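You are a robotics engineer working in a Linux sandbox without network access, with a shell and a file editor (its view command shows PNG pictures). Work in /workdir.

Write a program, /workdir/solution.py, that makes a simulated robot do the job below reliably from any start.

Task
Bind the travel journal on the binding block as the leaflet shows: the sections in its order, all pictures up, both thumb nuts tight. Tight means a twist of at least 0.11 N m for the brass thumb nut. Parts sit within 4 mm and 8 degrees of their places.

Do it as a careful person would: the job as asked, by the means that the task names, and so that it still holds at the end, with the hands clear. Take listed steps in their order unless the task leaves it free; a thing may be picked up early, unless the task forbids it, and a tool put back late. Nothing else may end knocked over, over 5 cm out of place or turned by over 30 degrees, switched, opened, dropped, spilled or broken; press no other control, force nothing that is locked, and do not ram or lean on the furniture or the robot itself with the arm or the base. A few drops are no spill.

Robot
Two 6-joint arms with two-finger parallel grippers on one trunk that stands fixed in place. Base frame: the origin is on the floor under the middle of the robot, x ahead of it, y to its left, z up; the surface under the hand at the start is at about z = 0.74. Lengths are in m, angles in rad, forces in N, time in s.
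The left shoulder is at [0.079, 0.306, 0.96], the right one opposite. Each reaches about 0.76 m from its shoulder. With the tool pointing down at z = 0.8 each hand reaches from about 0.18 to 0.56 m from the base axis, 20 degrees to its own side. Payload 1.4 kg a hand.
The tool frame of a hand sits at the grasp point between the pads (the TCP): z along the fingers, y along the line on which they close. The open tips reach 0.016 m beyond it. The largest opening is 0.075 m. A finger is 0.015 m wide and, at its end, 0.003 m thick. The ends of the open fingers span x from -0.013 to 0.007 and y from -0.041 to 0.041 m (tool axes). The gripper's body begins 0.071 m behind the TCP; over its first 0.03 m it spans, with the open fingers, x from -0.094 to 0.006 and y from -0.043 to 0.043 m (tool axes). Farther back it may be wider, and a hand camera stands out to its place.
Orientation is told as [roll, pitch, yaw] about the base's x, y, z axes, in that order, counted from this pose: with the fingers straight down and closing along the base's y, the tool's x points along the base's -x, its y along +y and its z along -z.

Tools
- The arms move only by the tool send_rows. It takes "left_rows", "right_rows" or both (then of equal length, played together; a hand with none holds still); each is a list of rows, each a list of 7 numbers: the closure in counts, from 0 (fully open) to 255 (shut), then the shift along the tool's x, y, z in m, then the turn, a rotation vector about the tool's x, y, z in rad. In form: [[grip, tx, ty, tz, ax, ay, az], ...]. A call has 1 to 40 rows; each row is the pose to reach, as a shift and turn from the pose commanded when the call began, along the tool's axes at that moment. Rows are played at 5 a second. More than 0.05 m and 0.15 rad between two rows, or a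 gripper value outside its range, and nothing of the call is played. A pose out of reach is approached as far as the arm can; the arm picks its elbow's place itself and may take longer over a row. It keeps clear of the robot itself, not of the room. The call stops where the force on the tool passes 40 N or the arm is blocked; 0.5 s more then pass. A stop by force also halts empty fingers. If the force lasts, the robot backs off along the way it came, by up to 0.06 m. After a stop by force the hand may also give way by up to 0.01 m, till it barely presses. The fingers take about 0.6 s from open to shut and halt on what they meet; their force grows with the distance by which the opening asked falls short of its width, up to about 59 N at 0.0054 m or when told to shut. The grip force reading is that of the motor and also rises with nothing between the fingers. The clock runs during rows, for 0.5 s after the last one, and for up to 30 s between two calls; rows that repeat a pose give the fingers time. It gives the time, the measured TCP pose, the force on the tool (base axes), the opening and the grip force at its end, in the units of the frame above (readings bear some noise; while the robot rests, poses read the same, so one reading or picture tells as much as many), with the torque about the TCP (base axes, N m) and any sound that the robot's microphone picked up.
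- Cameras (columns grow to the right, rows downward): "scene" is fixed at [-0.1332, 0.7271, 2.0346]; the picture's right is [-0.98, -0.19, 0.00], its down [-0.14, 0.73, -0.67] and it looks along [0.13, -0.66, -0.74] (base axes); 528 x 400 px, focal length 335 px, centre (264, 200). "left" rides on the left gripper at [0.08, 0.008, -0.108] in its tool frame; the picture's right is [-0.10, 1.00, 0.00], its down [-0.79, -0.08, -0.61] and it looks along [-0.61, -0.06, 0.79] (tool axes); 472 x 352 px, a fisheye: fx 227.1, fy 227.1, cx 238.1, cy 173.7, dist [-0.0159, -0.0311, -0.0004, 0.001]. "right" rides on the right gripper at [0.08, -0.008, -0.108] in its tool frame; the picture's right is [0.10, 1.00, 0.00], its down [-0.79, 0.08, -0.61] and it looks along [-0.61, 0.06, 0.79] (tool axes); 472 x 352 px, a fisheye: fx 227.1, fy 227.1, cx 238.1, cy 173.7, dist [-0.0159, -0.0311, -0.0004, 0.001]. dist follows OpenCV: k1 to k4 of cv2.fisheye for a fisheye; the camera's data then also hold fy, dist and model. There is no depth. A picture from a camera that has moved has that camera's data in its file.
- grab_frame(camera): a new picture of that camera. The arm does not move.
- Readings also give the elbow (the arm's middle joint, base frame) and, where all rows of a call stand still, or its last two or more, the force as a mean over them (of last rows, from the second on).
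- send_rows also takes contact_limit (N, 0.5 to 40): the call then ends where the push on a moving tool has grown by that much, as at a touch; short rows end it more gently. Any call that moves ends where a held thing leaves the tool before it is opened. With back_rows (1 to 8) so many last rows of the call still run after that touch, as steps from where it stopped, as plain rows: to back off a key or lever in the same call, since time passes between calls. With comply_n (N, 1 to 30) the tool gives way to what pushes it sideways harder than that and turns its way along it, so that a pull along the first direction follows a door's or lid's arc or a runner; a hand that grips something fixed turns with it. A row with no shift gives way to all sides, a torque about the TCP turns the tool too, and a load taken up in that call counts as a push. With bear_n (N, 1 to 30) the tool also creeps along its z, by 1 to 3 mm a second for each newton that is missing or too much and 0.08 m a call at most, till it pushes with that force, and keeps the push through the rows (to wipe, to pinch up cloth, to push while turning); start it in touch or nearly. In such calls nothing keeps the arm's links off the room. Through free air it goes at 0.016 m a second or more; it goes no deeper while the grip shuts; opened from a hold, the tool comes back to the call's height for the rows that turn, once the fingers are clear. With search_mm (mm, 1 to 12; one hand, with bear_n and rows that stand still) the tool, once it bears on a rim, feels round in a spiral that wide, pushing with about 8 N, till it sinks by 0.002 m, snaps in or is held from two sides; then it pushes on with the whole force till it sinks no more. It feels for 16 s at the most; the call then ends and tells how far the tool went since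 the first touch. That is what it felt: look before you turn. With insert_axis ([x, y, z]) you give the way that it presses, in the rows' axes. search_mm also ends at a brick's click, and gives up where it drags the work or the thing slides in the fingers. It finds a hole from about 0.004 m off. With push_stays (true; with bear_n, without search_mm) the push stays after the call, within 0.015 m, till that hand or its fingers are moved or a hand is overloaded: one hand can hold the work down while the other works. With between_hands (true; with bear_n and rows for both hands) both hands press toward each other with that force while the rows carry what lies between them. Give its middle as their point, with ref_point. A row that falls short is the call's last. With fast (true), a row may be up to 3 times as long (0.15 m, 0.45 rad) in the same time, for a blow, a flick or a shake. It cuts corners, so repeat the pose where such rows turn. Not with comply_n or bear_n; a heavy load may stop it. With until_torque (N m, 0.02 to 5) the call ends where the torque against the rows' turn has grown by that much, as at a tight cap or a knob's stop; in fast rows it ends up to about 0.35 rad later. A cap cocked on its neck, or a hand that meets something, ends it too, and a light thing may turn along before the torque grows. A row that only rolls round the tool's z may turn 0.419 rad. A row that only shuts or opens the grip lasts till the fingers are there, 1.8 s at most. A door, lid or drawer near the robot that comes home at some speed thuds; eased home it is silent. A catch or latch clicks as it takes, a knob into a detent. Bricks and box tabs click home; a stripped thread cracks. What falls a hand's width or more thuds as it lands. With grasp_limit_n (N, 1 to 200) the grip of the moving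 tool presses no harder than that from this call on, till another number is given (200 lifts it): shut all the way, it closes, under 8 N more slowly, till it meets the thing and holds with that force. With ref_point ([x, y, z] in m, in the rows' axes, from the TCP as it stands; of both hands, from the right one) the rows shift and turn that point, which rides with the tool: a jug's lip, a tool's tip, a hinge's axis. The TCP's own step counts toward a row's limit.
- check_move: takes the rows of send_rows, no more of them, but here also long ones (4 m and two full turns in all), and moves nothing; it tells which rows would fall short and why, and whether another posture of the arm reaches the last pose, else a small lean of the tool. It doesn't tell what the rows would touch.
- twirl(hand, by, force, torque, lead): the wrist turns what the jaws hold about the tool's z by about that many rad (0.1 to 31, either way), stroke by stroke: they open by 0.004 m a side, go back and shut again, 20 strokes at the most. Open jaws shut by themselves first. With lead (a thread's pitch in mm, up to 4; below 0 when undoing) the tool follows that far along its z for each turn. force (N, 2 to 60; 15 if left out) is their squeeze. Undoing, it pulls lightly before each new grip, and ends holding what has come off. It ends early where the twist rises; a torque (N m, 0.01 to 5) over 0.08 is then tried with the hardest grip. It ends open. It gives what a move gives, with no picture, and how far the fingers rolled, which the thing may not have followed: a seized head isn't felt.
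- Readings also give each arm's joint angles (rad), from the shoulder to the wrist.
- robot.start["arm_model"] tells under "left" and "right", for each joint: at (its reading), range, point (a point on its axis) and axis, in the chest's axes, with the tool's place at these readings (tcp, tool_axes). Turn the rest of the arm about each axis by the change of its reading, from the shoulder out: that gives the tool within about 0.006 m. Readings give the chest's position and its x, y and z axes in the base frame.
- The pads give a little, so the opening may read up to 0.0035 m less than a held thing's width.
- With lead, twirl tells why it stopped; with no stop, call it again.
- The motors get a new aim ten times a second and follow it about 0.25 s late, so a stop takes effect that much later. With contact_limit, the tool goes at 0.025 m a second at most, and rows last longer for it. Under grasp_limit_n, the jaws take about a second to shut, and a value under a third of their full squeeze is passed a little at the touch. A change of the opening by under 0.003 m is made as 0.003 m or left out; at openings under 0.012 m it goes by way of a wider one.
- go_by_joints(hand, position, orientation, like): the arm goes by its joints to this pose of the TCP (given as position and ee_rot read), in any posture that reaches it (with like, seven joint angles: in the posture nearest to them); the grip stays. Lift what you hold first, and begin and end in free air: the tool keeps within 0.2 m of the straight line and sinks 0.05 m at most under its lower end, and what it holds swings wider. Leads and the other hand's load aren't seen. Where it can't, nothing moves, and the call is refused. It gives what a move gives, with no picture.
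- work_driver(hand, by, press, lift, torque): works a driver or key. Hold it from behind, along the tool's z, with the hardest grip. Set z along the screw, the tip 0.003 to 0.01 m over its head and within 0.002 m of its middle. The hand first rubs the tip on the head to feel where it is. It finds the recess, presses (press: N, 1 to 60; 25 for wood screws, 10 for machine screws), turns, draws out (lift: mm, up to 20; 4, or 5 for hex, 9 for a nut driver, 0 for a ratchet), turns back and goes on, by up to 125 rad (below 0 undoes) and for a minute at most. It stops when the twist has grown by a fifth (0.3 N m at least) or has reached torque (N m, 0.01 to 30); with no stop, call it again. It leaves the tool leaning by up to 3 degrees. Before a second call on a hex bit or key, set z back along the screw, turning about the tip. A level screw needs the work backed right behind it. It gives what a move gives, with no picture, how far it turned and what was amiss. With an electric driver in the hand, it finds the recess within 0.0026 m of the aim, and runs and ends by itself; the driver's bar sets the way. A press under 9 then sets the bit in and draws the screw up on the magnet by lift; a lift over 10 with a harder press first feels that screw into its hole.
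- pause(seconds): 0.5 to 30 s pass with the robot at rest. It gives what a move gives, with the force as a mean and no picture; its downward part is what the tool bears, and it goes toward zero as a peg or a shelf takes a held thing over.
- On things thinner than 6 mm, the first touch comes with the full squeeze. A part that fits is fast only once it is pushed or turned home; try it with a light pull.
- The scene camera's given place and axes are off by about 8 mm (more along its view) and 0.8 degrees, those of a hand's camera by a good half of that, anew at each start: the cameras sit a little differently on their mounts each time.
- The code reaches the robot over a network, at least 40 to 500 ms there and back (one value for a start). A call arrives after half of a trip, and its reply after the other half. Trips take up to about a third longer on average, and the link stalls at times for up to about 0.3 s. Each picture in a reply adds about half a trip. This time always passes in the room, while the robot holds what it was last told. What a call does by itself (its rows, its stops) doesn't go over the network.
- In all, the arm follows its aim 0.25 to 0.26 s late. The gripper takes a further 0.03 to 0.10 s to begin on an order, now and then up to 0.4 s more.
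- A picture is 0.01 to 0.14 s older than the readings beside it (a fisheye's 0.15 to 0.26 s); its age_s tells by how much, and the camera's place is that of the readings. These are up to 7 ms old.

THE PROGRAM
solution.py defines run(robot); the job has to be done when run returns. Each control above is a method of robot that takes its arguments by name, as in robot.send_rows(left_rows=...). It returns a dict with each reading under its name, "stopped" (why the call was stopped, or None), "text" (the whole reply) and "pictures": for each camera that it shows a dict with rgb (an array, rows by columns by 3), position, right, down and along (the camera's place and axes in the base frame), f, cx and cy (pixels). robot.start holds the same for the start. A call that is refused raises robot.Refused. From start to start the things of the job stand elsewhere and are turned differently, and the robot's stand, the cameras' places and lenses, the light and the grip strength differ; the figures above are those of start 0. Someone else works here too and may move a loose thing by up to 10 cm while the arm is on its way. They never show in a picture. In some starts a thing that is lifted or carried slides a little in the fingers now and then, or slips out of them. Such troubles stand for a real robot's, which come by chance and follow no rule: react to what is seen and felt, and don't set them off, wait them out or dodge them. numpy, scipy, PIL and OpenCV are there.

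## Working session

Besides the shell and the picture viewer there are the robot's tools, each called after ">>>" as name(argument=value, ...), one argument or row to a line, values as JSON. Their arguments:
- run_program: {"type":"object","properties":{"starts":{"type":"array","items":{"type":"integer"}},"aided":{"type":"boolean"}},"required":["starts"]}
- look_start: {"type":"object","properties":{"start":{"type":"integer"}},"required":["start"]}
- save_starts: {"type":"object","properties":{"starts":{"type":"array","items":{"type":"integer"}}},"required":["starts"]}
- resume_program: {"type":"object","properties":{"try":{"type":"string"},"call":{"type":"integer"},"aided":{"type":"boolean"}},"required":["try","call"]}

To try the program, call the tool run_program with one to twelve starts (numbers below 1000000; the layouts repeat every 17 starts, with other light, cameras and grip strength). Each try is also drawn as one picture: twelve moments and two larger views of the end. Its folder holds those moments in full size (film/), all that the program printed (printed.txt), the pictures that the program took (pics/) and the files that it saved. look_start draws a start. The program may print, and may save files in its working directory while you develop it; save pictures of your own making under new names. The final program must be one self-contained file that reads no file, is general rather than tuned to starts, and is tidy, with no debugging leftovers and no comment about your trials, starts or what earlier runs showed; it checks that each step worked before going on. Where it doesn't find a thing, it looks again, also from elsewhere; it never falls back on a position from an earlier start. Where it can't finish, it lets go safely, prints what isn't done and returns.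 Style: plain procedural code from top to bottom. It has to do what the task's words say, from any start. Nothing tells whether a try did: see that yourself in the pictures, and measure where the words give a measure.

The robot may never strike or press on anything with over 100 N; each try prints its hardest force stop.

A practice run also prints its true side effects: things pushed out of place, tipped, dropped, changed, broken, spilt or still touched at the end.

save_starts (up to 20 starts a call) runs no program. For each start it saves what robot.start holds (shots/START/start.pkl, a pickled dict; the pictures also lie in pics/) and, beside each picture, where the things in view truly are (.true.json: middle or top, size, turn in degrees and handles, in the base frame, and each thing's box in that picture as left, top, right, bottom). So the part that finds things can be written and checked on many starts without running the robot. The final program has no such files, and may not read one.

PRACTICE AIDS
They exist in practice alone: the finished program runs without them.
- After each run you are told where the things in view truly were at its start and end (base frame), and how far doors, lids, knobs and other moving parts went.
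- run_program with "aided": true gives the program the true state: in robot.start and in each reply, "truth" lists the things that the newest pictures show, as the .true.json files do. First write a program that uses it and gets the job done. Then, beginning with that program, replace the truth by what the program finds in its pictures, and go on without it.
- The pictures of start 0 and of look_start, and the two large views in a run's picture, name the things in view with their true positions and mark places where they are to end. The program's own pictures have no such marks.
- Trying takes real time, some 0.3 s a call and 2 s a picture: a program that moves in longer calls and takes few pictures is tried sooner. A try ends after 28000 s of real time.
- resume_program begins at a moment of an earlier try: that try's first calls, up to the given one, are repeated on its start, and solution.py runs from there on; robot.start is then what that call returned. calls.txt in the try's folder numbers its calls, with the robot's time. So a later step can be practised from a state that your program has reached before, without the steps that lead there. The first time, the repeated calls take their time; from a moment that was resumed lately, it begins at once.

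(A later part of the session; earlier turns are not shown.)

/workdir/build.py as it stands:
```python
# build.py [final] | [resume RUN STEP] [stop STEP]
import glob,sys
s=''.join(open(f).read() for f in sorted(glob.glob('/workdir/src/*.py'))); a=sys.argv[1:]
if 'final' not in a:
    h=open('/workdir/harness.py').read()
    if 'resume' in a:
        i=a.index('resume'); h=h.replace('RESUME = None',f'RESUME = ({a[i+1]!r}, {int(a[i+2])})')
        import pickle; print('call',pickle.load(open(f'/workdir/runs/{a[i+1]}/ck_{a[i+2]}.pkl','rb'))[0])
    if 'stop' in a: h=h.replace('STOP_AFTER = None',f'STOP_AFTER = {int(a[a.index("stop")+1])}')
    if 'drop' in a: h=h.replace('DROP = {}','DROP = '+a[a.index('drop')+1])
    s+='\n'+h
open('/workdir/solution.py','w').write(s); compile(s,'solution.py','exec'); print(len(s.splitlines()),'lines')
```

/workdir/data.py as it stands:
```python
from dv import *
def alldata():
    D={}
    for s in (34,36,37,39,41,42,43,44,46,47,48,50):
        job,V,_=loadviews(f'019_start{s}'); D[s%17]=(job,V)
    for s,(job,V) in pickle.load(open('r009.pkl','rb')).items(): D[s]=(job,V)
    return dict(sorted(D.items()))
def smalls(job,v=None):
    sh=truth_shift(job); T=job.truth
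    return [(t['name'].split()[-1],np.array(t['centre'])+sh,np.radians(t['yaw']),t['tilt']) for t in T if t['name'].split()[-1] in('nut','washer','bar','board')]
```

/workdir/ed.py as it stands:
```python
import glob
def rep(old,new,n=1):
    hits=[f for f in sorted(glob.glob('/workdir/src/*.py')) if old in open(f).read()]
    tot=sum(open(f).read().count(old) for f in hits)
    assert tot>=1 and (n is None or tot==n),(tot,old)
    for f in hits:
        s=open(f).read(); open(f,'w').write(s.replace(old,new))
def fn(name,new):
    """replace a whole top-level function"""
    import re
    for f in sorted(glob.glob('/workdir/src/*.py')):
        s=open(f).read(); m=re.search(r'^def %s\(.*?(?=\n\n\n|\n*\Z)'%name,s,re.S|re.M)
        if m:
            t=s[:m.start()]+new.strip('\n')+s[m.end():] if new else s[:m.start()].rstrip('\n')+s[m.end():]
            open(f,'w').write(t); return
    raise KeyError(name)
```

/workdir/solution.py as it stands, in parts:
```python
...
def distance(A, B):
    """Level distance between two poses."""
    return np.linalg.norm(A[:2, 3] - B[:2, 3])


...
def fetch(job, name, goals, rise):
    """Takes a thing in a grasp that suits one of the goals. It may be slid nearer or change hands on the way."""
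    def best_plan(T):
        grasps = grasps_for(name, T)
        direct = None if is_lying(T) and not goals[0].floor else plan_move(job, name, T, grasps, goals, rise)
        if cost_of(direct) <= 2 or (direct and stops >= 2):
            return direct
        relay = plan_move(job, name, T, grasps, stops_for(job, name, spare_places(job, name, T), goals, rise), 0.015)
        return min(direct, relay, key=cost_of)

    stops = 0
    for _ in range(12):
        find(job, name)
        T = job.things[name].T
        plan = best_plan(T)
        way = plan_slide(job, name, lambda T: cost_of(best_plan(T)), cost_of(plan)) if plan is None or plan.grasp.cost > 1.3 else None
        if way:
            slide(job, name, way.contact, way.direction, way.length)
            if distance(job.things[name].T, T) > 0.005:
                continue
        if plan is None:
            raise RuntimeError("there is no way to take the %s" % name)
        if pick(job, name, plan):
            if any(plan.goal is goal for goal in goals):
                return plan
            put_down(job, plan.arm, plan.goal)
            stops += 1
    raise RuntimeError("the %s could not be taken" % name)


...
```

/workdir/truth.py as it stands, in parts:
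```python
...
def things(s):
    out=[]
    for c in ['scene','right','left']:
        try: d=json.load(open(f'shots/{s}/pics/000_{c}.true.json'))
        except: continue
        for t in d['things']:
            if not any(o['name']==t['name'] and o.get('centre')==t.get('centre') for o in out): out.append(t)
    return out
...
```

```bash
cd /workdir && python - <<'E'
from ed import *
rep("            if distance(job.things[name].T, T) > 0.005:\n                continue","            if plan is None or distance(job.things[name].T, T) > 0.005:\n                continue")
E
time python dry.py 4 15 2>&1 | tail -30 | cut -c1-160; python build.py; wc -l solution.py
```

```text
4 ba:>R5.1[u0,t50,r0] (0.45,0.16L) >L4.2[u0,t50,r0] (0.35,-0.18) L1.7 | wa:>R1.5 (0.32,-0.04) L0.0 | wa:>R1.9 (0.32,-0.04) L0.0 | nu:>R1.4 (0.32,-0.04) L0.0 | l
15 ba:>R2.8[u0,t32,r0] (0.52,0.04) L0.6 | te:hook:green50/0 hook:blue60/3 hook:teal65/21 L0.7 | pi:hook:pink85/24 R1.7 | fr:hook:front35/39 hook:front40/51 hook
2948 lines
2948 solution.py
real	0m8.568s
user	0m7.897s
sys	0m0.753s
```

>>> run_program(
  starts=[89,96,100,85,87,92,95,98,86,90,93,97],
  aided=true,
)

```text
start 89: the program ran to its end; ended at 1768 s after 725 calls; force stops 0; side effects: none; picture: runs/039_start89/film.png
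truly, at the start (base frame, m): binding block middle [0.451, 0.174, 0.755], turned -86.0 degrees; brass post bar middle [0.719, -0.143, 0.746], turned 43.0 degrees; black back cover middle [0.318, 0.199, 0.756], turned -102.0 degrees; purple journal section middle [0.407, -0.038, 0.756], turned -88.0 degrees; yellow journal section middle [0.353, 0.434, 0.756], turned -102.0 degrees; teal journal section middle [0.611, 0.379, 0.756], turned -102.0 degrees; red journal section middle [0.495, -0.034, 0.756], turned -88.0 degrees; green journal section middle [0.439, 0.415, 0.756], turned -102.0 degrees; pink journal section middle [0.582, -0.031, 0.756], turned -88.0 degrees; blue journal section middle [0.525, 0.397, 0.756], turned -102.0 degrees; orange journal section middle [0.319, -0.041, 0.756], turned -88.0 degrees; brown front cover middle [0.617, 0.183, 0.756], turned -77.0 degrees; leather washer middle [0.549, -0.214, 0.758], turned 99.0 degrees; brass thumb nut middle [0.284, -0.19, 0.746], turned 90.0 degrees; brass thumb nut middle [0.257, 0.005, 0.746], turned 159.0 degrees; drying rest middle [0.318, 0.199, 0.747], turned -102.0 degrees
truly, at the end (base frame, m): binding block middle [0.451, 0.174, 0.755], turned -86.0 degrees; brass post bar middle [0.446, 0.246, 0.796], turned 93.0 degrees; black back cover middle [0.451, 0.174, 0.772], turned -87.0 degrees; purple journal section middle [0.45, 0.173, 0.775], turned -86.0 degrees; red journal section middle [0.451, 0.174, 0.787], turned -86.0 degrees; green journal section middle [0.45, 0.173, 0.791], turned -87.0 degrees; pink journal section middle [0.45, 0.174, 0.795], turned -86.0 degrees; orange journal section middle [0.451, 0.174, 0.803], turned -86.0 degrees; brown front cover middle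 [0.45, 0.174, 0.807], turned -87.0 degrees; leather washer middle [0.463, 0.248, 0.811], turned -20.0 degrees; leather washer middle [0.428, 0.245, 0.811], turned -167.0 degrees; brass thumb nut middle [0.428, 0.245, 0.82], turned 12.0 degrees; brass thumb nut middle [0.464, 0.247, 0.82], turned 33.0 degrees; white card box left front ear middle [0.364, -0.481, 0.741], turned to -0.0 degrees (shut 90.0, open 0.0); red paint tube middle [0.375, -0.348, 0.75], turned -82.0 degrees; white card box inner wall middle [0.315, -0.6, 0.741], turned to 0.0 degrees (shut 90.0, open 0.0)
truly, parts that move: white card box left side turns from 90 (shut) to 0 (open) degrees: 0 at the start, 0 to 0 on the way, 0 at the end; white card box left back ear turns from 90 (shut) to 0 (open) degrees: 0 at the start, 0 to 0 on the way, 0 at the end; white card box left front ear turns from 90 (shut) to 0 (open) degrees: -0 at the start, -0 to -0 on the way, -0 at the end; white card box inner wall turns from 90 (shut) to 0 (open) degrees: 0 at the start, 0 to 0 on the way, 0 at the end; white card box front wall turns from 90 (shut) to 0 (open) degrees: -0 at the start, -0 to -0 on the way, -0 at the end
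The journal is bound.
calls 725 t 1768 pictures 170 mishaps 0

start 96: the program ran to its end; ended at 1005 s after 413 calls; force stops 0; side effects: none; picture: runs/039_start96/film.png
truly, at the start (base frame, m): binding block middle [0.355, 0.092, 0.755], turned 98.0 degrees; brass post bar middle [0.554, -0.325, 0.778], turned 134.0 degrees; black back cover middle [0.221, 0.074, 0.756], turned -101.0 degrees; purple journal section middle [0.311, -0.137, 0.756], turned -95.0 degrees; yellow journal section middle [0.224, 0.306, 0.756], turned -82.0 degrees; teal journal section middle [0.485, 0.345, 0.756], turned -82.0 degrees; red journal section middle [0.398, -0.145, 0.756], turned -95.0 degrees; green journal section middle [0.311, 0.319, 0.756], turned -82.0 degrees; pink journal section middle [0.486, -0.153, 0.756], turned -95.0 degrees; blue journal section middle [0.398, 0.332, 0.756], turned -82.0 degrees; orange journal section middle [0.223, -0.13, 0.756], turned -95.0 degrees; brown front cover middle [0.482, 0.086, 0.756], turned -78.0 degrees; leather washer middle [0.425, -0.316, 0.758], turned 97.0 degrees; leather washer middle [0.475, -0.31, 0.758], turned 97.0 degrees; brass thumb nut middle [0.285, -0.249, 0.746], turned -85.0 degrees; drying rest middle [0.221, 0.074, 0.747], turned -101.0 degrees
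truly, at the end (base frame, m): binding block middle [0.355, 0.092, 0.755], turned 98.0 degrees; brass post bar middle [0.368, 0.04, 0.775], turned -82.0 degrees; black back cover middle [0.221, 0.074, 0.756], turned -101.0 degrees; purple journal section middle [0.311, -0.137, 0.756], turned -95.0 degrees; yellow journal section middle [0.224, 0.306, 0.756], turned -82.0 degrees; teal journal section middle [0.485, 0.345, 0.756], turned -82.0 degrees; red journal section middle [0.398, -0.145, 0.756], turned -95.0 degrees; green journal section middle [0.311, 0.319, 0.756], turned -82.0 degrees; pink journal section middle [0.486, -0.153, 0.756], turned -95.0 degrees; blue journal section middle [0.398, 0.332, 0.756], turned -82.0 degrees; orange journal section middle [0.223, -0.13, 0.756], turned -95.0 degrees; brown front cover middle [0.485, 0.086, 0.756], turned -79.0 degrees; leather washer middle [0.425, -0.316, 0.758], turned 97.0 degrees; leather washer middle [0.475, -0.31, 0.758], turned 97.0 degrees; brass thumb nut middle [0.285, -0.249, 0.746], turned -85.0 degrees; brass thumb nut middle [0.685, -0.151, 0.746], turned 115.0 degrees
truly, parts that move: white card box left back ear turns from 90 (shut) to 0 (open) degrees: 0 at the start, 0 to 0 on the way, 0 at the end
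Stopped, as the bar is not to be found. Not done: the post bar in its pocket; the back cover laid on; the purple section laid on; the yellow section laid on; the teal section laid on; the red section laid on; the green section laid on; the pink section laid on; the blue section laid on; the orange section laid on; the front cover laid on; the first washer on; the second washer on; the first nut on; the second nut on; the stack evened up; the first nut tight; the second nut tight; the first nut tight; the second nut tight; the stack evened up again.
calls 413 t 1005 pictures 165 mishaps 6

start 100: the program ran to its end; ended at 1382 s after 504 calls; force stops 0; side effects: none; picture: runs/039_start100/film.png
truly, at the start (base frame, m): binding block middle [0.518, 0.042, 0.755], turned -99.0 degrees; brass post bar middle [0.594, -0.406, 0.77], turned -69.0 degrees; black back cover middle [0.363, 0.032, 0.756], turned -103.0 degrees; purple journal section middle [0.459, -0.2, 0.756], turned -84.0 degrees; yellow journal section middle [0.364, 0.246, 0.756], turned -84.0 degrees; teal journal section middle [0.627, 0.272, 0.756], turned -84.0 degrees; red journal section middle [0.547, -0.191, 0.756], turned -84.0 degrees; green journal section middle [0.452, 0.255, 0.756], turned -84.0 degrees; pink journal section middle [0.634, -0.182, 0.756], turned -84.0 degrees; blue journal section middle [0.539, 0.263, 0.756], turned -84.0 degrees; orange journal section middle [0.372, -0.209, 0.756], turned -84.0 degrees; brown front cover middle [0.655, 0.013, 0.756], turned -94.0 degrees; leather washer middle [0.485, -0.338, 0.758], turned 90.0 degrees; brass thumb nut middle [0.34, -0.087, 0.746], turned 32.0 degrees; brass thumb nut middle [0.427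, -0.395, 0.746], turned 144.0 degrees; drying rest middle [0.363, 0.032, 0.747], turned -103.0 degrees
truly, at the end (base frame, m): binding block middle [0.518, 0.042, 0.755], turned -99.0 degrees; brass post bar middle [0.524, 0.08, 0.774], turned 81.0 degrees; black back cover middle [0.363, 0.032, 0.756], turned -103.0 degrees; purple journal section middle [0.459, -0.2, 0.756], turned -84.0 degrees; yellow journal section middle [0.364, 0.246, 0.756], turned -84.0 degrees; teal journal section middle [0.627, 0.272, 0.756], turned -84.0 degrees; red journal section middle [0.547, -0.191, 0.756], turned -84.0 degrees; green journal section middle [0.452, 0.255, 0.756], turned -84.0 degrees; pink journal section middle [0.634, -0.182, 0.756], turned -84.0 degrees; blue journal section middle [0.539, 0.263, 0.756], turned -84.0 degrees; orange journal section middle [0.372, -0.209, 0.756], turned -84.0 degrees; brown front cover middle [0.655, 0.013, 0.756], turned -94.0 degrees; leather washer middle [0.485, -0.338, 0.758], turned 90.0 degrees; leather washer middle [0.535, -0.338, 0.758], turned 90.0 degrees; brass thumb nut middle [0.34, -0.087, 0.746], turned 32.0 degrees; brass thumb nut middle [0.427, -0.395, 0.746], turned 144.0 degrees
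truly, parts that move: white card box left front ear turns from 90 (shut) to 0 (open) degrees: -0 at the start, -0 to -0 on the way, -0 at the end
Stopped, as the bar is not to be found. Not done: the post bar in its pocket; the back cover laid on; the purple section laid on; the yellow section laid on; the teal section laid on; the red section laid on; the green section laid on; the pink section laid on; the blue section laid on; the orange section laid on; the front cover laid on; the first washer on; the second washer on; the first nut on; the second nut on; the stack evened up; the first nut tight; the second nut tight; the first nut tight; the second nut tight; the stack evened up again.
calls 504 t 1382 pictures 212 mishaps 6

start 85: the program ran to its end; ended at 2620 s after 1034 calls; force stops 0; side effects: none; picture: runs/039_start85/film.png
truly, at the start (base frame, m): binding block middle [0.523, -0.023, 0.755], turned -92.0 degrees; brass post bar middle [0.682, -0.164, 0.77], turned 166.0 degrees; black back cover middle [0.375, -0.048, 0.756], turned -72.0 degrees; purple journal section middle [0.439, -0.26, 0.756], turned -90.0 degrees; yellow journal section middle [0.484, 0.186, 0.756], turned -81.0 degrees; teal journal section middle [0.745, 0.227, 0.756], turned -81.0 degrees; red journal section middle [0.527, -0.26, 0.756], turned -90.0 degrees; green journal section middle [0.571, 0.2, 0.756], turned -81.0 degrees; pink journal section middle [0.615, -0.259, 0.756], turned -90.0 degrees; blue journal section middle [0.658, 0.213, 0.756], turned -81.0 degrees; orange journal section middle [0.351, -0.26, 0.756], turned -90.0 degrees; brown front cover middle [0.644, -0.018, 0.756], turned -100.0 degrees; leather washer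 middle [0.485, -0.388, 0.758], turned 90.0 degrees; leather washer middle [0.535, -0.388, 0.758], turned 90.0 degrees; brass thumb nut middle [0.52, -0.454, 0.746], turned -93.0 degrees; brass thumb nut middle [0.338, -0.392, 0.746], turned -54.0 degrees
truly, at the end (base frame, m): binding block middle [0.523, -0.023, 0.755], turned -92.0 degrees; black back cover middle [0.523, -0.022, 0.772], turned -92.0 degrees; purple journal section middle [0.524, -0.022, 0.775], turned -92.0 degrees; yellow journal section middle [0.523, -0.022, 0.779], turned -92.0 degrees; teal journal section middle [0.523, -0.022, 0.783], turned -92.0 degrees; red journal section middle [0.523, -0.022, 0.787], turned -92.0 degrees; green journal section middle [0.523, -0.022, 0.791], turned -92.0 degrees; pink journal section middle [0.523, -0.022, 0.795], turned -92.0 degrees; blue journal section middle [0.523, -0.022, 0.799], turned -92.0 degrees; orange journal section middle [0.523, -0.022, 0.803], turned -92.0 degrees; brown front cover middle [0.523, -0.022, 0.807], turned -92.0 degrees; leather washer middle [0.508, 0.051, 0.811], turned -49.0 degrees; leather washer middle [0.545, 0.05, 0.811], turned 59.0 degrees; brass thumb nut middle [0.544, 0.05, 0.82], turned 95.0 degrees; brass thumb nut middle [0.508, 0.051, 0.82], turned 107.0 degrees; red paint tube middle [0.425, -0.549, 0.75], turned -82.0 degrees
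truly, parts that move: white card box inner wall turns from 90 (shut) to 0 (open) degrees: 0 at the start, 0 to 0 on the way, 0 at the end; white card box front wall turns from 90 (shut) to 0 (open) degrees: -0 at the start, -0 to -0 on the way, -0 at the end
The journal is bound.
calls 1034 t 2620 pictures 206 mishaps 1

start 87: the program ran to its end; ended at 2480 s after 896 calls; force stops 0; side effects: none; picture: runs/039_start87/film.png
truly, at the start (base frame, m): binding block middle [0.507, 0.015, 0.755], turned -97.0 degrees; brass post bar middle [0.347, -0.328, 0.77], turned -156.0 degrees; black back cover middle [0.361, 0.006, 0.756], turned -77.0 degrees; purple journal section middle [0.461, -0.195, 0.756], turned -90.0 degrees; yellow journal section middle [0.394, 0.313, 0.756], turned -107.0 degrees; teal journal section middle [0.646, 0.234, 0.756], turned -107.0 degrees; red journal section middle [0.549, -0.195, 0.756], turned -90.0 degrees; green journal section middle [0.478, 0.286, 0.756], turned -107.0 degrees; pink journal section middle [0.637, -0.195, 0.756], turned -90.0 degrees; blue journal section middle [0.562, 0.26, 0.756], turned -107.0 degrees; orange journal section middle [0.373, -0.195, 0.756], turned -90.0 degrees; brown front cover middle [0.634, 0.033, 0.756], turned -78.0 degrees; leather washer middle [0.518, -0.328, 0.758], turned 91.0 degrees; brass thumb nut middle [0.402, -0.423, 0.746], turned 36.0 degrees; drying rest middle [0.361, 0.006, 0.747], turned -77.0 degrees; drying rest middle [0.505, -0.195, 0.747], turned -90.0 degrees
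truly, at the end (base frame, m): binding block middle [0.507, 0.015, 0.755], turned -97.0 degrees; black back cover middle [0.506, 0.016, 0.772], turned -97.0 degrees; purple journal section middle [0.506, 0.015, 0.775], turned -97.0 degrees; yellow journal section middle [0.506, 0.015, 0.779], turned -97.0 degrees; teal journal section middle [0.506, 0.015, 0.783], turned -97.0 degrees; red journal section middle [0.506, 0.015, 0.787], turned -98.0 degrees; green journal section middle [0.506, 0.015, 0.791], turned -97.0 degrees; pink journal section middle [0.506, 0.015, 0.795], turned -98.0 degrees; blue journal section middle [0.505, 0.016, 0.799], turned -97.0 degrees; orange journal section middle [0.506, 0.016, 0.803], turned -97.0 degrees; brown front cover middle [0.505, 0.016, 0.807], turned -98.0 degrees; leather washer middle [0.533, 0.086, 0.811], turned 161.0 degrees; leather washer middle [0.498, 0.09, 0.811], turned -47.0 degrees; brass thumb nut middle [0.497, 0.09, 0.82], turned 168.0 degrees; brass thumb nut middle [0.533, 0.085, 0.82], turned 72.0 degrees; red paint tube middle [0.425, -0.499, 0.75], turned -82.0 degrees
truly, parts that move: white card box left side turns from 90 (shut) to 0 (open) degrees: 0 at the start, 0 to 0 on the way, 0 at the end; white card box left front ear turns from 90 (shut) to 0 (open) degrees: -0 at the start, -0 to -0 on the way, -0 at the end; white card box inner wall turns from 90 (shut) to 0 (open) degrees: 0 at the start, 0 to 0 on the way, 0 at the end
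The journal is bound.
calls 896 t 2480 pictures 200 mishaps 1

start 92: the program ran to its end; ended at 2174 s after 847 calls; force stops 0; side effects: none; picture: runs/039_start92/film.png
truly, at the start (base frame, m): binding block middle [0.512, 0.017, 0.755], turned -96.0 degrees; brass post bar middle [0.618, -0.409, 0.77], turned 21.0 degrees; black back cover middle [0.387, 0.039, 0.756], turned -91.0 degrees; purple journal section middle [0.441, -0.193, 0.756], turned -94.0 degrees; yellow journal section middle [0.369, 0.236, 0.756], turned -83.0 degrees; teal journal section middle [0.631, 0.269, 0.756], turned -83.0 degrees; red journal section middle [0.529, -0.199, 0.756], turned -94.0 degrees; green journal section middle [0.456, 0.247, 0.756], turned -83.0 degrees; pink journal section middle [0.616, -0.206, 0.756], turned -94.0 degrees; blue journal section middle [0.543, 0.258, 0.756], turned -83.0 degrees; orange journal section middle [0.353, -0.186, 0.756], turned -94.0 degrees; brown front cover middle [0.664, -0.009, 0.756], turned -100.0 degrees; leather washer middle [0.485, -0.338, 0.758], turned 90.0 degrees; leather washer middle [0.535, -0.338, 0.758], turned 90.0 degrees; brass thumb nut middle [0.48, -0.412, 0.746], turned -169.0 degrees; brass thumb nut middle [0.325, -0.305, 0.746], turned -111.0 degrees
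truly, at the end (base frame, m): binding block middle [0.512, 0.017, 0.755], turned -96.0 degrees; black back cover middle [0.511, 0.017, 0.772], turned -96.0 degrees; purple journal section middle [0.511, 0.018, 0.775], turned -96.0 degrees; yellow journal section middle [0.511, 0.017, 0.779], turned -96.0 degrees; teal journal section middle [0.511, 0.018, 0.783], turned -96.0 degrees; red journal section middle [0.511, 0.017, 0.787], turned -96.0 degrees; green journal section middle [0.511, 0.018, 0.791], turned -96.0 degrees; pink journal section middle [0.512, 0.017, 0.795], turned -97.0 degrees; blue journal section middle [0.511, 0.018, 0.799], turned -96.0 degrees; orange journal section middle [0.511, 0.018, 0.803], turned -96.0 degrees; brown front cover middle [0.511, 0.018, 0.807], turned -96.0 degrees; leather washer middle [0.502, 0.091, 0.811], turned -72.0 degrees; leather washer middle [0.538, 0.089, 0.811], turned 102.0 degrees; brass thumb nut middle [0.502, 0.092, 0.82], turned -129.0 degrees; brass thumb nut middle [0.537, 0.088, 0.82], turned 7.0 degrees; red paint tube middle [0.425, -0.499, 0.75], turned -82.0 degrees
truly, parts that move: white card box left front ear turns from 90 (shut) to 0 (open) degrees: -0 at the start, -0 to -0 on the way, -0 at the end
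The journal is bound.
calls 847 t 2174 pictures 176 mishaps 0

start 95: the program ran to its end; ended at 2079 s after 849 calls; force stops 0; side effects: none; picture: runs/039_start95/film.png
truly, at the start (base frame, m): binding block middle [0.504, 0.095, 0.755], turned -101.0 degrees; brass post bar middle [0.674, -0.277, 0.77], turned -81.0 degrees; black back cover middle [0.37, 0.039, 0.756], turned -81.0 degrees; purple journal section middle [0.451, -0.156, 0.756], turned -87.0 degrees; yellow journal section middle [0.376, 0.315, 0.756], turned -83.0 degrees; teal journal section middle [0.638, 0.349, 0.756], turned -83.0 degrees; red journal section middle [0.539, -0.151, 0.756], turned -87.0 degrees; green journal section middle [0.464, 0.326, 0.756], turned -83.0 degrees; pink journal section middle [0.627, -0.146, 0.756], turned -87.0 degrees; blue journal section middle [0.551, 0.338, 0.756], turned -83.0 degrees; orange journal section middle [0.363, -0.161, 0.756], turned -87.0 degrees; brown front cover middle [0.659, 0.122, 0.756], turned -79.0 degrees; leather washer middle [0.485, -0.288, 0.758], turned 90.0 degrees; drying rest middle [0.495, -0.154, 0.747], turned -87.0 degrees; fittings board middle [0.495, -0.288, 0.749], turned -90.0 degrees; drying rest middle [0.37, 0.039, 0.747], turned -81.0 degrees
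truly, at the end (base frame, m): binding block middle [0.504, 0.095, 0.755], turned -101.0 degrees; black back cover middle [0.504, 0.095, 0.772], turned -101.0 degrees; purple journal section middle [0.504, 0.096, 0.775], turned -101.0 degrees; yellow journal section middle [0.504, 0.095, 0.779], turned -102.0 degrees; teal journal section middle [0.504, 0.095, 0.783], turned -101.0 degrees; red journal section middle [0.504, 0.095, 0.787], turned -101.0 degrees; green journal section middle [0.504, 0.096, 0.791], turned -101.0 degrees; pink journal section middle [0.504, 0.095, 0.795], turned -101.0 degrees; brown front cover middle [0.503, 0.095, 0.807], turned -102.0 degrees; leather washer middle [0.536, 0.163, 0.811], turned -41.0 degrees; leather washer middle [0.5, 0.17, 0.811], turned -68.0 degrees; brass thumb nut middle [0.5, 0.17, 0.82], turned -133.0 degrees; brass thumb nut middle [0.536, 0.163, 0.82], turned -153.0 degrees; red paint tube middle [0.425, -0.449, 0.75], turned -82.0 degrees; white card box left front ear middle [0.414, -0.581, 0.741], turned to -0.0 degrees (shut 90.0, open 0.0); yellow paint tube middle [0.5, -0.449, 0.75], turned -96.0 degrees
truly, parts that move: white card box inner wall turns from 90 (shut) to 0 (open) degrees: 0 at the start, 0 to 0 on the way, 0 at the end; white card box left front ear turns from 90 (shut) to 0 (open) degrees: -0 at the start, -0 to -0 on the way, -0 at the end
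The journal is bound.
calls 849 t 2079 pictures 193 mishaps 2

start 98: the program ran to its end; ended at 1903 s after 789 calls; force stops 0; side effects: none; picture: runs/039_start98/film.png
truly, at the start (base frame, m): binding block middle [0.518, 0.096, 0.755], turned -96.0 degrees; brass post bar middle [0.576, -0.342, 0.77], turned -108.0 degrees; black back cover middle [0.375, 0.103, 0.756], turned -108.0 degrees; purple journal section middle [0.465, -0.129, 0.756], turned -90.0 degrees; yellow journal section middle [0.377, 0.343, 0.756], turned -99.0 degrees; teal journal section middle [0.638, 0.302, 0.756], turned -99.0 degrees; red journal section middle [0.553, -0.13, 0.756], turned -90.0 degrees; green journal section middle [0.464, 0.329, 0.756], turned -99.0 degrees; pink journal section middle [0.641, -0.13, 0.756], turned -90.0 degrees; blue journal section middle [0.551, 0.316, 0.756], turned -99.0 degrees; orange journal section middle [0.377, -0.129, 0.756], turned -90.0 degrees; brown front cover middle [0.676, 0.112, 0.756], turned -86.0 degrees; leather washer middle [0.438, -0.274, 0.758], turned 93.0 degrees; leather washer middle [0.488, -0.271, 0.758], turned 93.0 degrees; brass thumb nut middle [0.378, -0.368, 0.746], turned 34.0 degrees; drying rest middle [0.375, 0.103, 0.747], turned -108.0 degrees
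truly, at the end (base frame, m): binding block middle [0.518, 0.096, 0.755], turned -96.0 degrees; black back cover middle [0.517, 0.096, 0.772], turned -96.0 degrees; purple journal section middle [0.518, 0.096, 0.775], turned -96.0 degrees; yellow journal section middle [0.518, 0.096, 0.779], turned -96.0 degrees; teal journal section middle [0.517, 0.096, 0.783], turned -96.0 degrees; red journal section middle [0.517, 0.096, 0.787], turned -96.0 degrees; green journal section middle [0.518, 0.096, 0.791], turned -96.0 degrees; pink journal section middle [0.518, 0.096, 0.795], turned -96.0 degrees; blue journal section middle [0.517, 0.096, 0.799], turned -97.0 degrees; brown front cover middle [0.517, 0.097, 0.807], turned -97.0 degrees; leather washer middle [0.508, 0.171, 0.811], turned -48.0 degrees; leather washer middle [0.543, 0.167, 0.811], turned 162.0 degrees; brass thumb nut middle [0.507, 0.171, 0.82], turned -108.0 degrees; brass thumb nut middle [0.543, 0.166, 0.82], turned -58.0 degrees; red paint tube middle [0.425, -0.448, 0.75], turned -82.0 degrees; white card box left front ear middle [0.414, -0.581, 0.741], turned to -0.0 degrees (shut 90.0, open 0.0)
truly, parts that move: white card box left front ear turns from 90 (shut) to 0 (open) degrees: -0 at the start, -0 to -0 on the way, -0 at the end; white card box inner wall turns from 90 (shut) to 0 (open) degrees: 0 at the start, 0 to 0 on the way, 0 at the end
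The journal is bound.
calls 789 t 1903 pictures 174 mishaps 0

start 86: the program ran to its end; ended at 2025 s after 920 calls; force stops 0; side effects: none; picture: runs/039_start86/film.png
truly, at the start (base frame, m): binding block middle [0.421, 0.02, 0.755], turned -90.0 degrees; brass post bar middle [0.353, -0.402, 0.77], turned 85.0 degrees; black back cover middle [0.272, 0.005, 0.756], turned -85.0 degrees; purple journal section middle [0.388, -0.195, 0.756], turned -87.0 degrees; yellow journal section middle [0.295, 0.229, 0.756], turned -83.0 degrees; teal journal section middle [0.557, 0.262, 0.756], turned -83.0 degrees; red journal section middle [0.476, -0.19, 0.756], turned -87.0 degrees; green journal section middle [0.383, 0.24, 0.756], turned -83.0 degrees; pink journal section middle [0.564, -0.185, 0.756], turned -87.0 degrees; blue journal section middle [0.47, 0.251, 0.756], turned -83.0 degrees; orange journal section middle [0.3, -0.199, 0.756], turned -87.0 degrees; brown front cover middle [0.563, 0.039, 0.756], turned -85.0 degrees; leather washer middle [0.394, -0.33, 0.758], turned 90.0 degrees; leather washer middle [0.444, -0.33, 0.758], turned 90.0 degrees; brass thumb nut middle [0.516, -0.371, 0.748], turned -1.0 degrees; brass thumb nut middle [0.429, -0.415, 0.746], turned -68.0 degrees
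truly, at the end (base frame, m): binding block middle [0.421, 0.02, 0.755], turned -90.0 degrees; brass post bar middle [0.422, 0.093, 0.796], turned 90.0 degrees; black back cover middle [0.422, 0.02, 0.772], turned -90.0 degrees; purple journal section middle [0.421, 0.019, 0.775], turned -90.0 degrees; yellow journal section middle [0.421, 0.02, 0.779], turned -90.0 degrees; teal journal section middle [0.421, 0.019, 0.783], turned -90.0 degrees; red journal section middle [0.422, 0.019, 0.787], turned -90.0 degrees; green journal section middle [0.423, 0.02, 0.791], turned -89.0 degrees; pink journal section middle [0.421, 0.02, 0.795], turned -90.0 degrees; blue journal section middle [0.42, 0.019, 0.799], turned -91.0 degrees; orange journal section middle [0.423, 0.02, 0.803], turned -88.0 degrees; brown front cover middle [0.425, 0.02, 0.807], turned -88.0 degrees; leather washer middle [0.44, 0.093, 0.811], turned 107.0 degrees; leather washer middle [0.404, 0.092, 0.811], turned 123.0 degrees; brass thumb nut middle [0.338, 0.06, 0.748], turned -165.0 degrees; brass thumb nut middle [0.44, 0.093, 0.826], turned 128.0 degrees
truly, parts that move: white card box left side turns from 90 (shut) to 0 (open) degrees: 0 at the start, 0 to 0 on the way, 0 at the end; white card box left back ear turns from 90 (shut) to 0 (open) degrees: 0 at the start, 0 to 0 on the way, 0 at the end; white card box left lid wing turns from 90 (shut) to 0 (open) degrees: 0 at the start, 0 to 0 on the way, 0 at the end; white card box left front ear turns from 90 (shut) to 0 (open) degrees: -0 at the start, -0 to -0 on the way, -0 at the end; white card box inner wall turns from 90 (shut) to 0 (open) degrees: 0 at the start, 0 to 0 on the way, 0 at the end
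Stopped, as the second nut does not go over its post. Not done: the second nut on; the stack evened up; the first nut tight; the second nut tight; the first nut tight; the second nut tight; the stack evened up again.
calls 920 t 2025 pictures 219 mishaps 6

start 90: the program ran to its end; ended at 1707 s after 671 calls; force stops 0; side effects: none; picture: runs/039_start90/film.png
truly, at the start (base frame, m): binding block middle [0.366, 0.013, 0.755], turned -89.0 degrees; brass post bar middle [0.519, -0.366, 0.77], turned -75.0 degrees; black back cover middle [0.25, 0.062, 0.756], turned -103.0 degrees; purple journal section middle [0.297, -0.195, 0.756], turned -92.0 degrees; yellow journal section middle [0.214, 0.269, 0.756], turned -88.0 degrees; teal journal section middle [0.478, 0.278, 0.756], turned -88.0 degrees; red journal section middle [0.384, -0.199, 0.756], turned -92.0 degrees; green journal section middle [0.302, 0.272, 0.756], turned -88.0 degrees; pink journal section middle [0.472, -0.202, 0.756], turned -92.0 degrees; blue journal section middle [0.39, 0.275, 0.756], turned -88.0 degrees; orange journal section middle [0.209, -0.192, 0.756], turned -92.0 degrees; brown front cover middle [0.5, -0.011, 0.756], turned -100.0 degrees; leather washer middle [0.287, -0.354, 0.758], turned 94.0 degrees; leather washer middle [0.337, -0.35, 0.758], turned 94.0 degrees; brass thumb nut middle [0.233, -0.068, 0.746], turned -12.0 degrees; brass thumb nut middle [0.471, -0.46, 0.746], turned 52.0 degrees
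truly, at the end (base frame, m): binding block middle [0.366, 0.013, 0.755], turned -89.0 degrees; brass post bar middle [0.364, 0.086, 0.796], turned -90.0 degrees; black back cover middle [0.364, 0.013, 0.772], turned -89.0 degrees; purple journal section middle [0.364, 0.013, 0.775], turned -90.0 degrees; yellow journal section middle [0.365, 0.012, 0.779], turned -90.0 degrees; teal journal section middle [0.365, 0.012, 0.783], turned -90.0 degrees; red journal section middle [0.365, 0.012, 0.787], turned -90.0 degrees; green journal section middle [0.364, 0.013, 0.791], turned -90.0 degrees; pink journal section middle [0.365, 0.013, 0.795], turned -90.0 degrees; blue journal section middle [0.364, 0.013, 0.799], turned -90.0 degrees; orange journal section middle [0.364, 0.013, 0.803], turned -90.0 degrees; brown front cover middle [0.364, 0.013, 0.807], turned -90.0 degrees; leather washer middle [0.346, 0.086, 0.811], turned 70.0 degrees; leather washer middle [0.382, 0.086, 0.811], turned -29.0 degrees; brass thumb nut middle [0.382, 0.086, 0.82], turned -44.0 degrees; brass thumb nut middle [0.346, 0.086, 0.82], turned -65.0 degrees
truly, parts that move: white card box left lid wing turns from 90 (shut) to 0 (open) degrees: 0 at the start, 0 to 0 on the way, 0 at the end
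The journal is bound.
calls 671 t 1706 pictures 158 mishaps 0

start 93: the program ran to its end; ended at 2042 s after 794 calls; force stops 0; side effects: none; picture: runs/039_start93/film.png
truly, at the start (base frame, m): binding block middle [0.498, 0.091, 0.755], turned -84.0 degrees; brass post bar middle [0.492, -0.361, 0.77], turned 105.0 degrees; black back cover middle [0.369, 0.078, 0.756], turned -81.0 degrees; purple journal section middle [0.462, -0.132, 0.756], turned -95.0 degrees; yellow journal section middle [0.385, 0.349, 0.756], turned -99.0 degrees; teal journal section middle [0.646, 0.307, 0.756], turned -99.0 degrees; red journal section middle [0.549, -0.14, 0.756], turned -95.0 degrees; green journal section middle [0.472, 0.335, 0.756], turned -99.0 degrees; pink journal section middle [0.637, -0.148, 0.756], turned -95.0 degrees; blue journal section middle [0.559, 0.321, 0.756], turned -99.0 degrees; orange journal section middle [0.374, -0.124, 0.756], turned -95.0 degrees; brown front cover middle [0.615, 0.057, 0.756], turned -84.0 degrees; drying rest middle [0.369, 0.078, 0.747], turned -81.0 degrees; drying rest middle [0.506, -0.136, 0.747], turned -95.0 degrees; fittings board middle [0.496, -0.282, 0.749], turned -90.0 degrees; red paint tube middle [0.425, -0.449, 0.75], turned -82.0 degrees
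truly, at the end (base frame, m): binding block middle [0.499, 0.091, 0.755], turned -85.0 degrees; brass post bar middle [0.493, 0.164, 0.796], turned 95.0 degrees; black back cover middle [0.499, 0.092, 0.772], turned -85.0 degrees; purple journal section middle [0.499, 0.092, 0.775], turned -85.0 degrees; yellow journal section middle [0.499, 0.091, 0.779], turned -85.0 degrees; teal journal section middle [0.499, 0.092, 0.783], turned -85.0 degrees; red journal section middle [0.499, 0.092, 0.787], turned -85.0 degrees; green journal section middle [0.499, 0.091, 0.791], turned -85.0 degrees; pink journal section middle [0.499, 0.091, 0.795], turned -86.0 degrees; blue journal section middle [0.499, 0.091, 0.799], turned -85.0 degrees; orange journal section middle [0.499, 0.091, 0.803], turned -85.0 degrees; brown front cover middle [0.498, 0.091, 0.807], turned -86.0 degrees; leather washer middle [0.511, 0.166, 0.811], turned -43.0 degrees; leather washer middle [0.474, 0.163, 0.811], turned 7.0 degrees; brass thumb nut middle [0.511, 0.165, 0.82], turned -73.0 degrees; brass thumb nut middle [0.475, 0.163, 0.82], turned -160.0 degrees
truly, parts that move: white card box left front ear turns from 90 (shut) to 0 (open) degrees: -0 at the start, -0 to -0 on the way, -0 at the end
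The journal is bound.
calls 794 t 2042 pictures 172 mishaps 0

start 97: the program ran to its end; ended at 1996 s after 736 calls; force stops 0; side effects: none; picture: runs/039_start97/film.png
truly, at the start (base frame, m): binding block middle [0.46, 0.123, 0.755], turned -89.0 degrees; brass post bar middle [0.275, -0.22, 0.77], turned -153.0 degrees; black back cover middle [0.334, 0.161, 0.756], turned -68.0 degrees; purple journal section middle [0.412, -0.091, 0.756], turned -94.0 degrees; yellow journal section middle [0.325, 0.363, 0.756], turned -85.0 degrees; teal journal section middle [0.588, 0.387, 0.756], turned -85.0 degrees; red journal section middle [0.5, -0.097, 0.756], turned -94.0 degrees; green journal section middle [0.413, 0.371, 0.756], turned -85.0 degrees; pink journal section middle [0.588, -0.104, 0.756], turned -94.0 degrees; blue journal section middle [0.5, 0.379, 0.756], turned -85.0 degrees; orange journal section middle [0.325, -0.084, 0.756], turned -94.0 degrees; brown front cover middle [0.574, 0.163, 0.756], turned -101.0 degrees; leather washer middle [0.435, -0.236, 0.758], turned 90.0 degrees; leather washer middle [0.485, -0.237, 0.758], turned 90.0 degrees; brass thumb nut middle [0.519, -0.298, 0.746], turned -159.0 degrees; brass thumb nut middle [0.664, -0.327, 0.746], turned -149.0 degrees
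truly, at the end (base frame, m): binding block middle [0.46, 0.123, 0.755], turned -89.0 degrees; brass post bar middle [0.459, 0.196, 0.796], turned 90.0 degrees; black back cover middle [0.459, 0.124, 0.772], turned -89.0 degrees; purple journal section middle [0.459, 0.123, 0.775], turned -90.0 degrees; red journal section middle [0.459, 0.123, 0.787], turned -89.0 degrees; green journal section middle [0.459, 0.123, 0.791], turned -90.0 degrees; blue journal section middle [0.459, 0.123, 0.799], turned -90.0 degrees; orange journal section middle [0.459, 0.123, 0.803], turned -90.0 degrees; brown front cover middle [0.459, 0.123, 0.807], turned -90.0 degrees; leather washer middle [0.476, 0.196, 0.811], turned -22.0 degrees; leather washer middle [0.441, 0.196, 0.811], turned 139.0 degrees; brass thumb nut middle [0.477, 0.196, 0.82], turned -162.0 degrees; brass thumb nut middle [0.441, 0.196, 0.82], turned 178.0 degrees; red paint tube middle [0.375, -0.399, 0.75], turned -82.0 degrees; white card box left front ear middle [0.364, -0.531, 0.741], turned to -0.0 degrees (shut 90.0, open 0.0); yellow paint tube middle [0.45, -0.399, 0.75], turned -96.0 degrees
truly, parts that move: white card box left side turns from 90 (shut) to 0 (open) degrees: 0 at the start, 0 to 0 on the way, 0 at the end; white card box left back ear turns from 90 (shut) to 0 (open) degrees: 0 at the start, 0 to 0 on the way, 0 at the end; white card box left front ear turns from 90 (shut) to 0 (open) degrees: -0 at the start, -0 to -0 on the way, -0 at the end; white card box inner wall turns from 90 (shut) to 0 (open) degrees: 0 at the start, 0 to 0 on the way, 0 at the end
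The journal is bound.
calls 736 t 1996 pictures 169 mishaps 0
```

```bash
cd /workdir; for s in 96 100 86 85 87 95; do echo == $s; grep "!!\|STOPPED" runs/039_start$s/trace.txt | cut -c1-140; done; grep -v "fit_outline\|settle\|swing" runs/039_start96/trace.txt | sed -n '/checkpoint 0/,$p' | head -90 | cut -c1-150
```

```text
== 96
  84    209  !! set_bar: the bar is not in its pocket
 102    260    [STOPPED send_rows: stopped in row 8 (left hand): the held thing left the tool; the commanded pose is now the measured one]
 104    262    !! put_down: the left arm was stopped: stopped in row 8 (left hand): the held thing left the tool; the commanded pose is now 
 211    522  !! set_bar: the bar is not to be found
 275    667  !! set_bar: the bar is not to be found
 339    814  !! set_bar: the bar is not to be found
 409    995  !! set_bar: the bar is not to be found
== 100
  88    265  !! set_bar: the bar is not in its pocket
 179    508  !! set_bar: the bar is not to be found
 255    708  !! set_bar: the bar is not to be found
 332    911  !! set_bar: the bar is not to be found
 417   1141  !! set_bar: the bar is not to be found
 500   1371  !! set_bar: the bar is not to be found
== 86
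 473   1092  !! put_nut: the second nut does not go over its post
 545   1228  !! put_nut: the second nut is not on its post
 656   1481  !! put_nut: the second nut does not go over its post
 732   1643  !! put_nut: the second nut does not go over its post
 818   1816  !! put_nut: the second nut does not go over its post
 908   1995  !! put_nut: the second nut does not go over its post
== 85
 582   1378  !! put_nut: the second nut is not on its post
== 87
 368    953   !! pick: a pose is out of the left arm's reach
== 95
 334    780  [STOPPED send_rows: stopped in row 7 (left hand): the held thing left the tool; the commanded pose is now the measured one]
 336    782  !! lay_plate: the left arm was stopped: stopped in row 7 (left hand): the held thing left the tool; the commanded pose is now t
 482   1130   [STOPPED send_rows: stopped in row 7 (right hand): the held thing left the tool; the commanded pose is now the measured one]
 484   1132   !! put_down: the right arm was stopped: stopped in row 7 (right hand): the held thing left the tool; the commanded pose is now
  38     99 ## checkpoint 0
  38     99 set_bar 
  38     99  inspect_small bar
  41    108   fit_small  -> fit s0.80 v1.00 m0.80 <554.5 -324.5 741.9 y134.7 l0.7>
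  43    114   fit_small  -> fit s0.63 v1.00 m0.58 <554.5 -325.3 741.5 y143.9 l0.6>
  43    114   inspect_small -> True
  43    114  stand_bar_on_block (,)
  43    114   plan_move  -> R c2.0 p[ 0.  0. 40.] t0 r0 y180 via<357.2 67.1 775.0 y135.0 l0.0>
  43    114   pick bar R c2.0 p[ 0.  0. 40.] t0 r0 y180 via<357.2 67.1 775.0 y135.0 l0.0>
  45    121    fit_small  -> fit s0.94 v1.00 m0.94 <556.8 -324.4 741.5 y133.4 l0.9>
  45    121    see bar -> <556.8 -324.4 741.5 y133.4 l0.9>
  47    127    shut -> 40.8
  49    129    see_held  -> 0.001548
  49    129    pick -> True
  51    137   see_held  -> 0.0003056
  51    137   see block 0.12 -> <355.8 92.4 770.3 y97.9 l0.0>
  51    137   look_at_block  -> (,<355.8 92.4 770.3 y97.9 l0.0>)
  51    137   put_down 
  53    142    see_held  -> 0.0001645
  56    149  plan_move  -> L c0.0 p[ 0.  0. 40.] t8 r0 y180
  56    149  pick bar L c0.0 p[ 0.  0. 40.] t8 r0 y180
  60    159   fit_small  -> fit s0.83 v1.00 m0.83 <358.4 65.6 769.9 y135.6 l0.1>
  60    159   see bar -> <358.3 65.6 770.0 y135.6 l0.1>
  62    165   shut -> 40.8
  64    167   see_held  -> 0.0008755
  64    167   pick -> True
  67    176  too_high  -> -0.0002005
  67    176  see_held  -> 0.0009393
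  69    181  see_held  -> 0.0003107
  69    181  see block 0.12 -> <354.6 91.4 769.7 y97.8 l0.0>
  69    181  look_at_block  -> (,<354.6 91.4 769.7 y97.8 l0.0>)
  77    194  too_high  -> -0.003629
  78    199  rub_in  -> True
  80    203  bar_is_seated L
  81    203   see block -> <354.9 90.9 770.3 y97.9 l0.0>
  81    203   fit_small  -> fit s0.93 v1.00 m0.93 <365.2 18.6 766.9 y97.3 l0.1>
  84    209   see block -> <355.2 91.6 768.1 y98.1 l0.0>
  84    209   fit_small  -> fit s0.74 v1.00 m0.74 <368.1 19.2 764.1 y96.8 l3.4>
  84    209   bar_is_seated -> False
  84    209  !! set_bar: the bar is not in its pocket
  84    209 free_hands 
  86    213 set_bar 
  86    213  inspect_small bar
  89    223   fit_small  -> fit s0.80 v1.00 m0.65 <366.1 21.0 765.1 y96.5 l0.9>
  92    233   fit_small  -> fit s0.76 v1.00 m0.76 <362.8 21.5 768.4 y96.6 l0.4>
  92    233   inspect_small -> True
  92    233  stand_bar_on_block (,)
  92    233   plan_move  -> L c1.4 p[ 0.  0. 40.] t8 r0 y180 via<354.3 91.7 775.0 y-135.0 l0.0>
  92    233   pick bar L c1.4 p[ 0.  0. 40.] t8 r0 y180 via<354.3 91.7 775.0 y-135.0 l0.0>
  94    240    fit_small  -> fit s0.73 v1.00 m0.73 <364.8 20.5 757.5 y100.4 l0.4>
  94    240    see bar -> <364.8 20.5 757.5 y100.4 l0.4>
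  96    245    shut -> 40.5
  98    247    see_held  -> 0
  98    247    pick -> True
 101    258   see_held  -> 0
 101    258   see block 0.12 -> <355.6 90.8 768.0 y97.9 l0.0>
 101    258   look_at_block  -> (,<355.6 90.8 768.0 y97.9 l0.0>)
 101    258   put_down 
 102    260    [STOPPED send_rows: stopped in row 8 (left hand): the held thing left the tool; the commanded pose is now the measured one]
 104    262    !! put_down: the left arm was stopped: stopped in row 8 (left hand): the held thing left the tool; the commanded pose is now the measur
 104    262 free_hands 
 106    265 set_bar 
 106    265  inspect_small bar
 108    271   fit_small  -> fit s0.30 v1.00 m0.00 <356.2 93.1 754.4 y-122.2 l0.1>
 110    278   fit_small  -> fit s0.51 v1.00 m0.51 <393.2 107.0 755.7 y-169.6 l83.0>
 110    278   inspect_small -> True
 110    278  stand_bar_on_block (,)
 110    278   plan_move  -> L c4.7 p[ 0.  0. 28.] t10 r-0 y0 via<347.5 79.6 785.0 y-120.0 l83.0>
 110    278   plan_move  -> R c5.8 p[ 0.  0. 28.] t20 r-0 y0 via<495.6 -370.6 755.0 y75.0 l83.0>
 110    278   pick bar L c4.7 p[ 0.  0. 28.] t10 r-0 y0 via<347.5 79.6 785.0 y-120.0 l83.0>
 112    286    fit_small  -> fit s0.29 v1.00 m0.27 <395.5 103.5 753.2 y-161.3 l82.9>
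 112    286    see bar -> None
 112    286    pick -> False
 112    286   inspect_small bar
 114    293    fit_small  -> fit s0.52 v1.00 m0.45 <393.3 100.2 754.6 y-157.3 l82.9>
 116    299    fit_small  -> fit s0.69 v1.00 m0.69 <393.7 106.3 756.8 y-166.9 l82.7>
 118    305    fit_small  -> fit s0.54 v1.00 m0.54 <391.4 103.5 760.2 y-163.7 l82.7>
 118    305    inspect_small -> True
 118    305   plan_move  -> L c2.4 p[ 0.  0. 28.] t-15 r0 y-0 via<357.9 71.0 777.7 y-90.0 l17.2>
 118    305   plan_move  -> L c5.0 p[ 0.  0. 28.] t-25 r0 y-0 via<584.4 -105.9 747.7 y-30.0 l17.2>
 118    305   pick bar L c2.4 p[ 0.  0. 28.] t-15 r0 y-0 via<357.9 71.0 777.7 y-90.0 l17.2>
 120    313    fit_small  -> fit s0.77 v1.00 m0.77 <391.2 105.8 760.5 y-170.0 l82.0>
 120    313    see bar -> <391.2 105.8 760.5 y-170.0 l82.0>
 122    318    shut -> 40.5
 124    320    see_held  -> 0
 124    320    pick -> True
 127    332   see_held  -> 0
 127    332   see block 0.12 -> None
 129    337   see block 0.12 -> <355.5 92.3 767.1 y98.2 l0.0>
 130    343   look_at_block  -> (,<355.5 92.3 767.1 y98.2 l0.0>)
```

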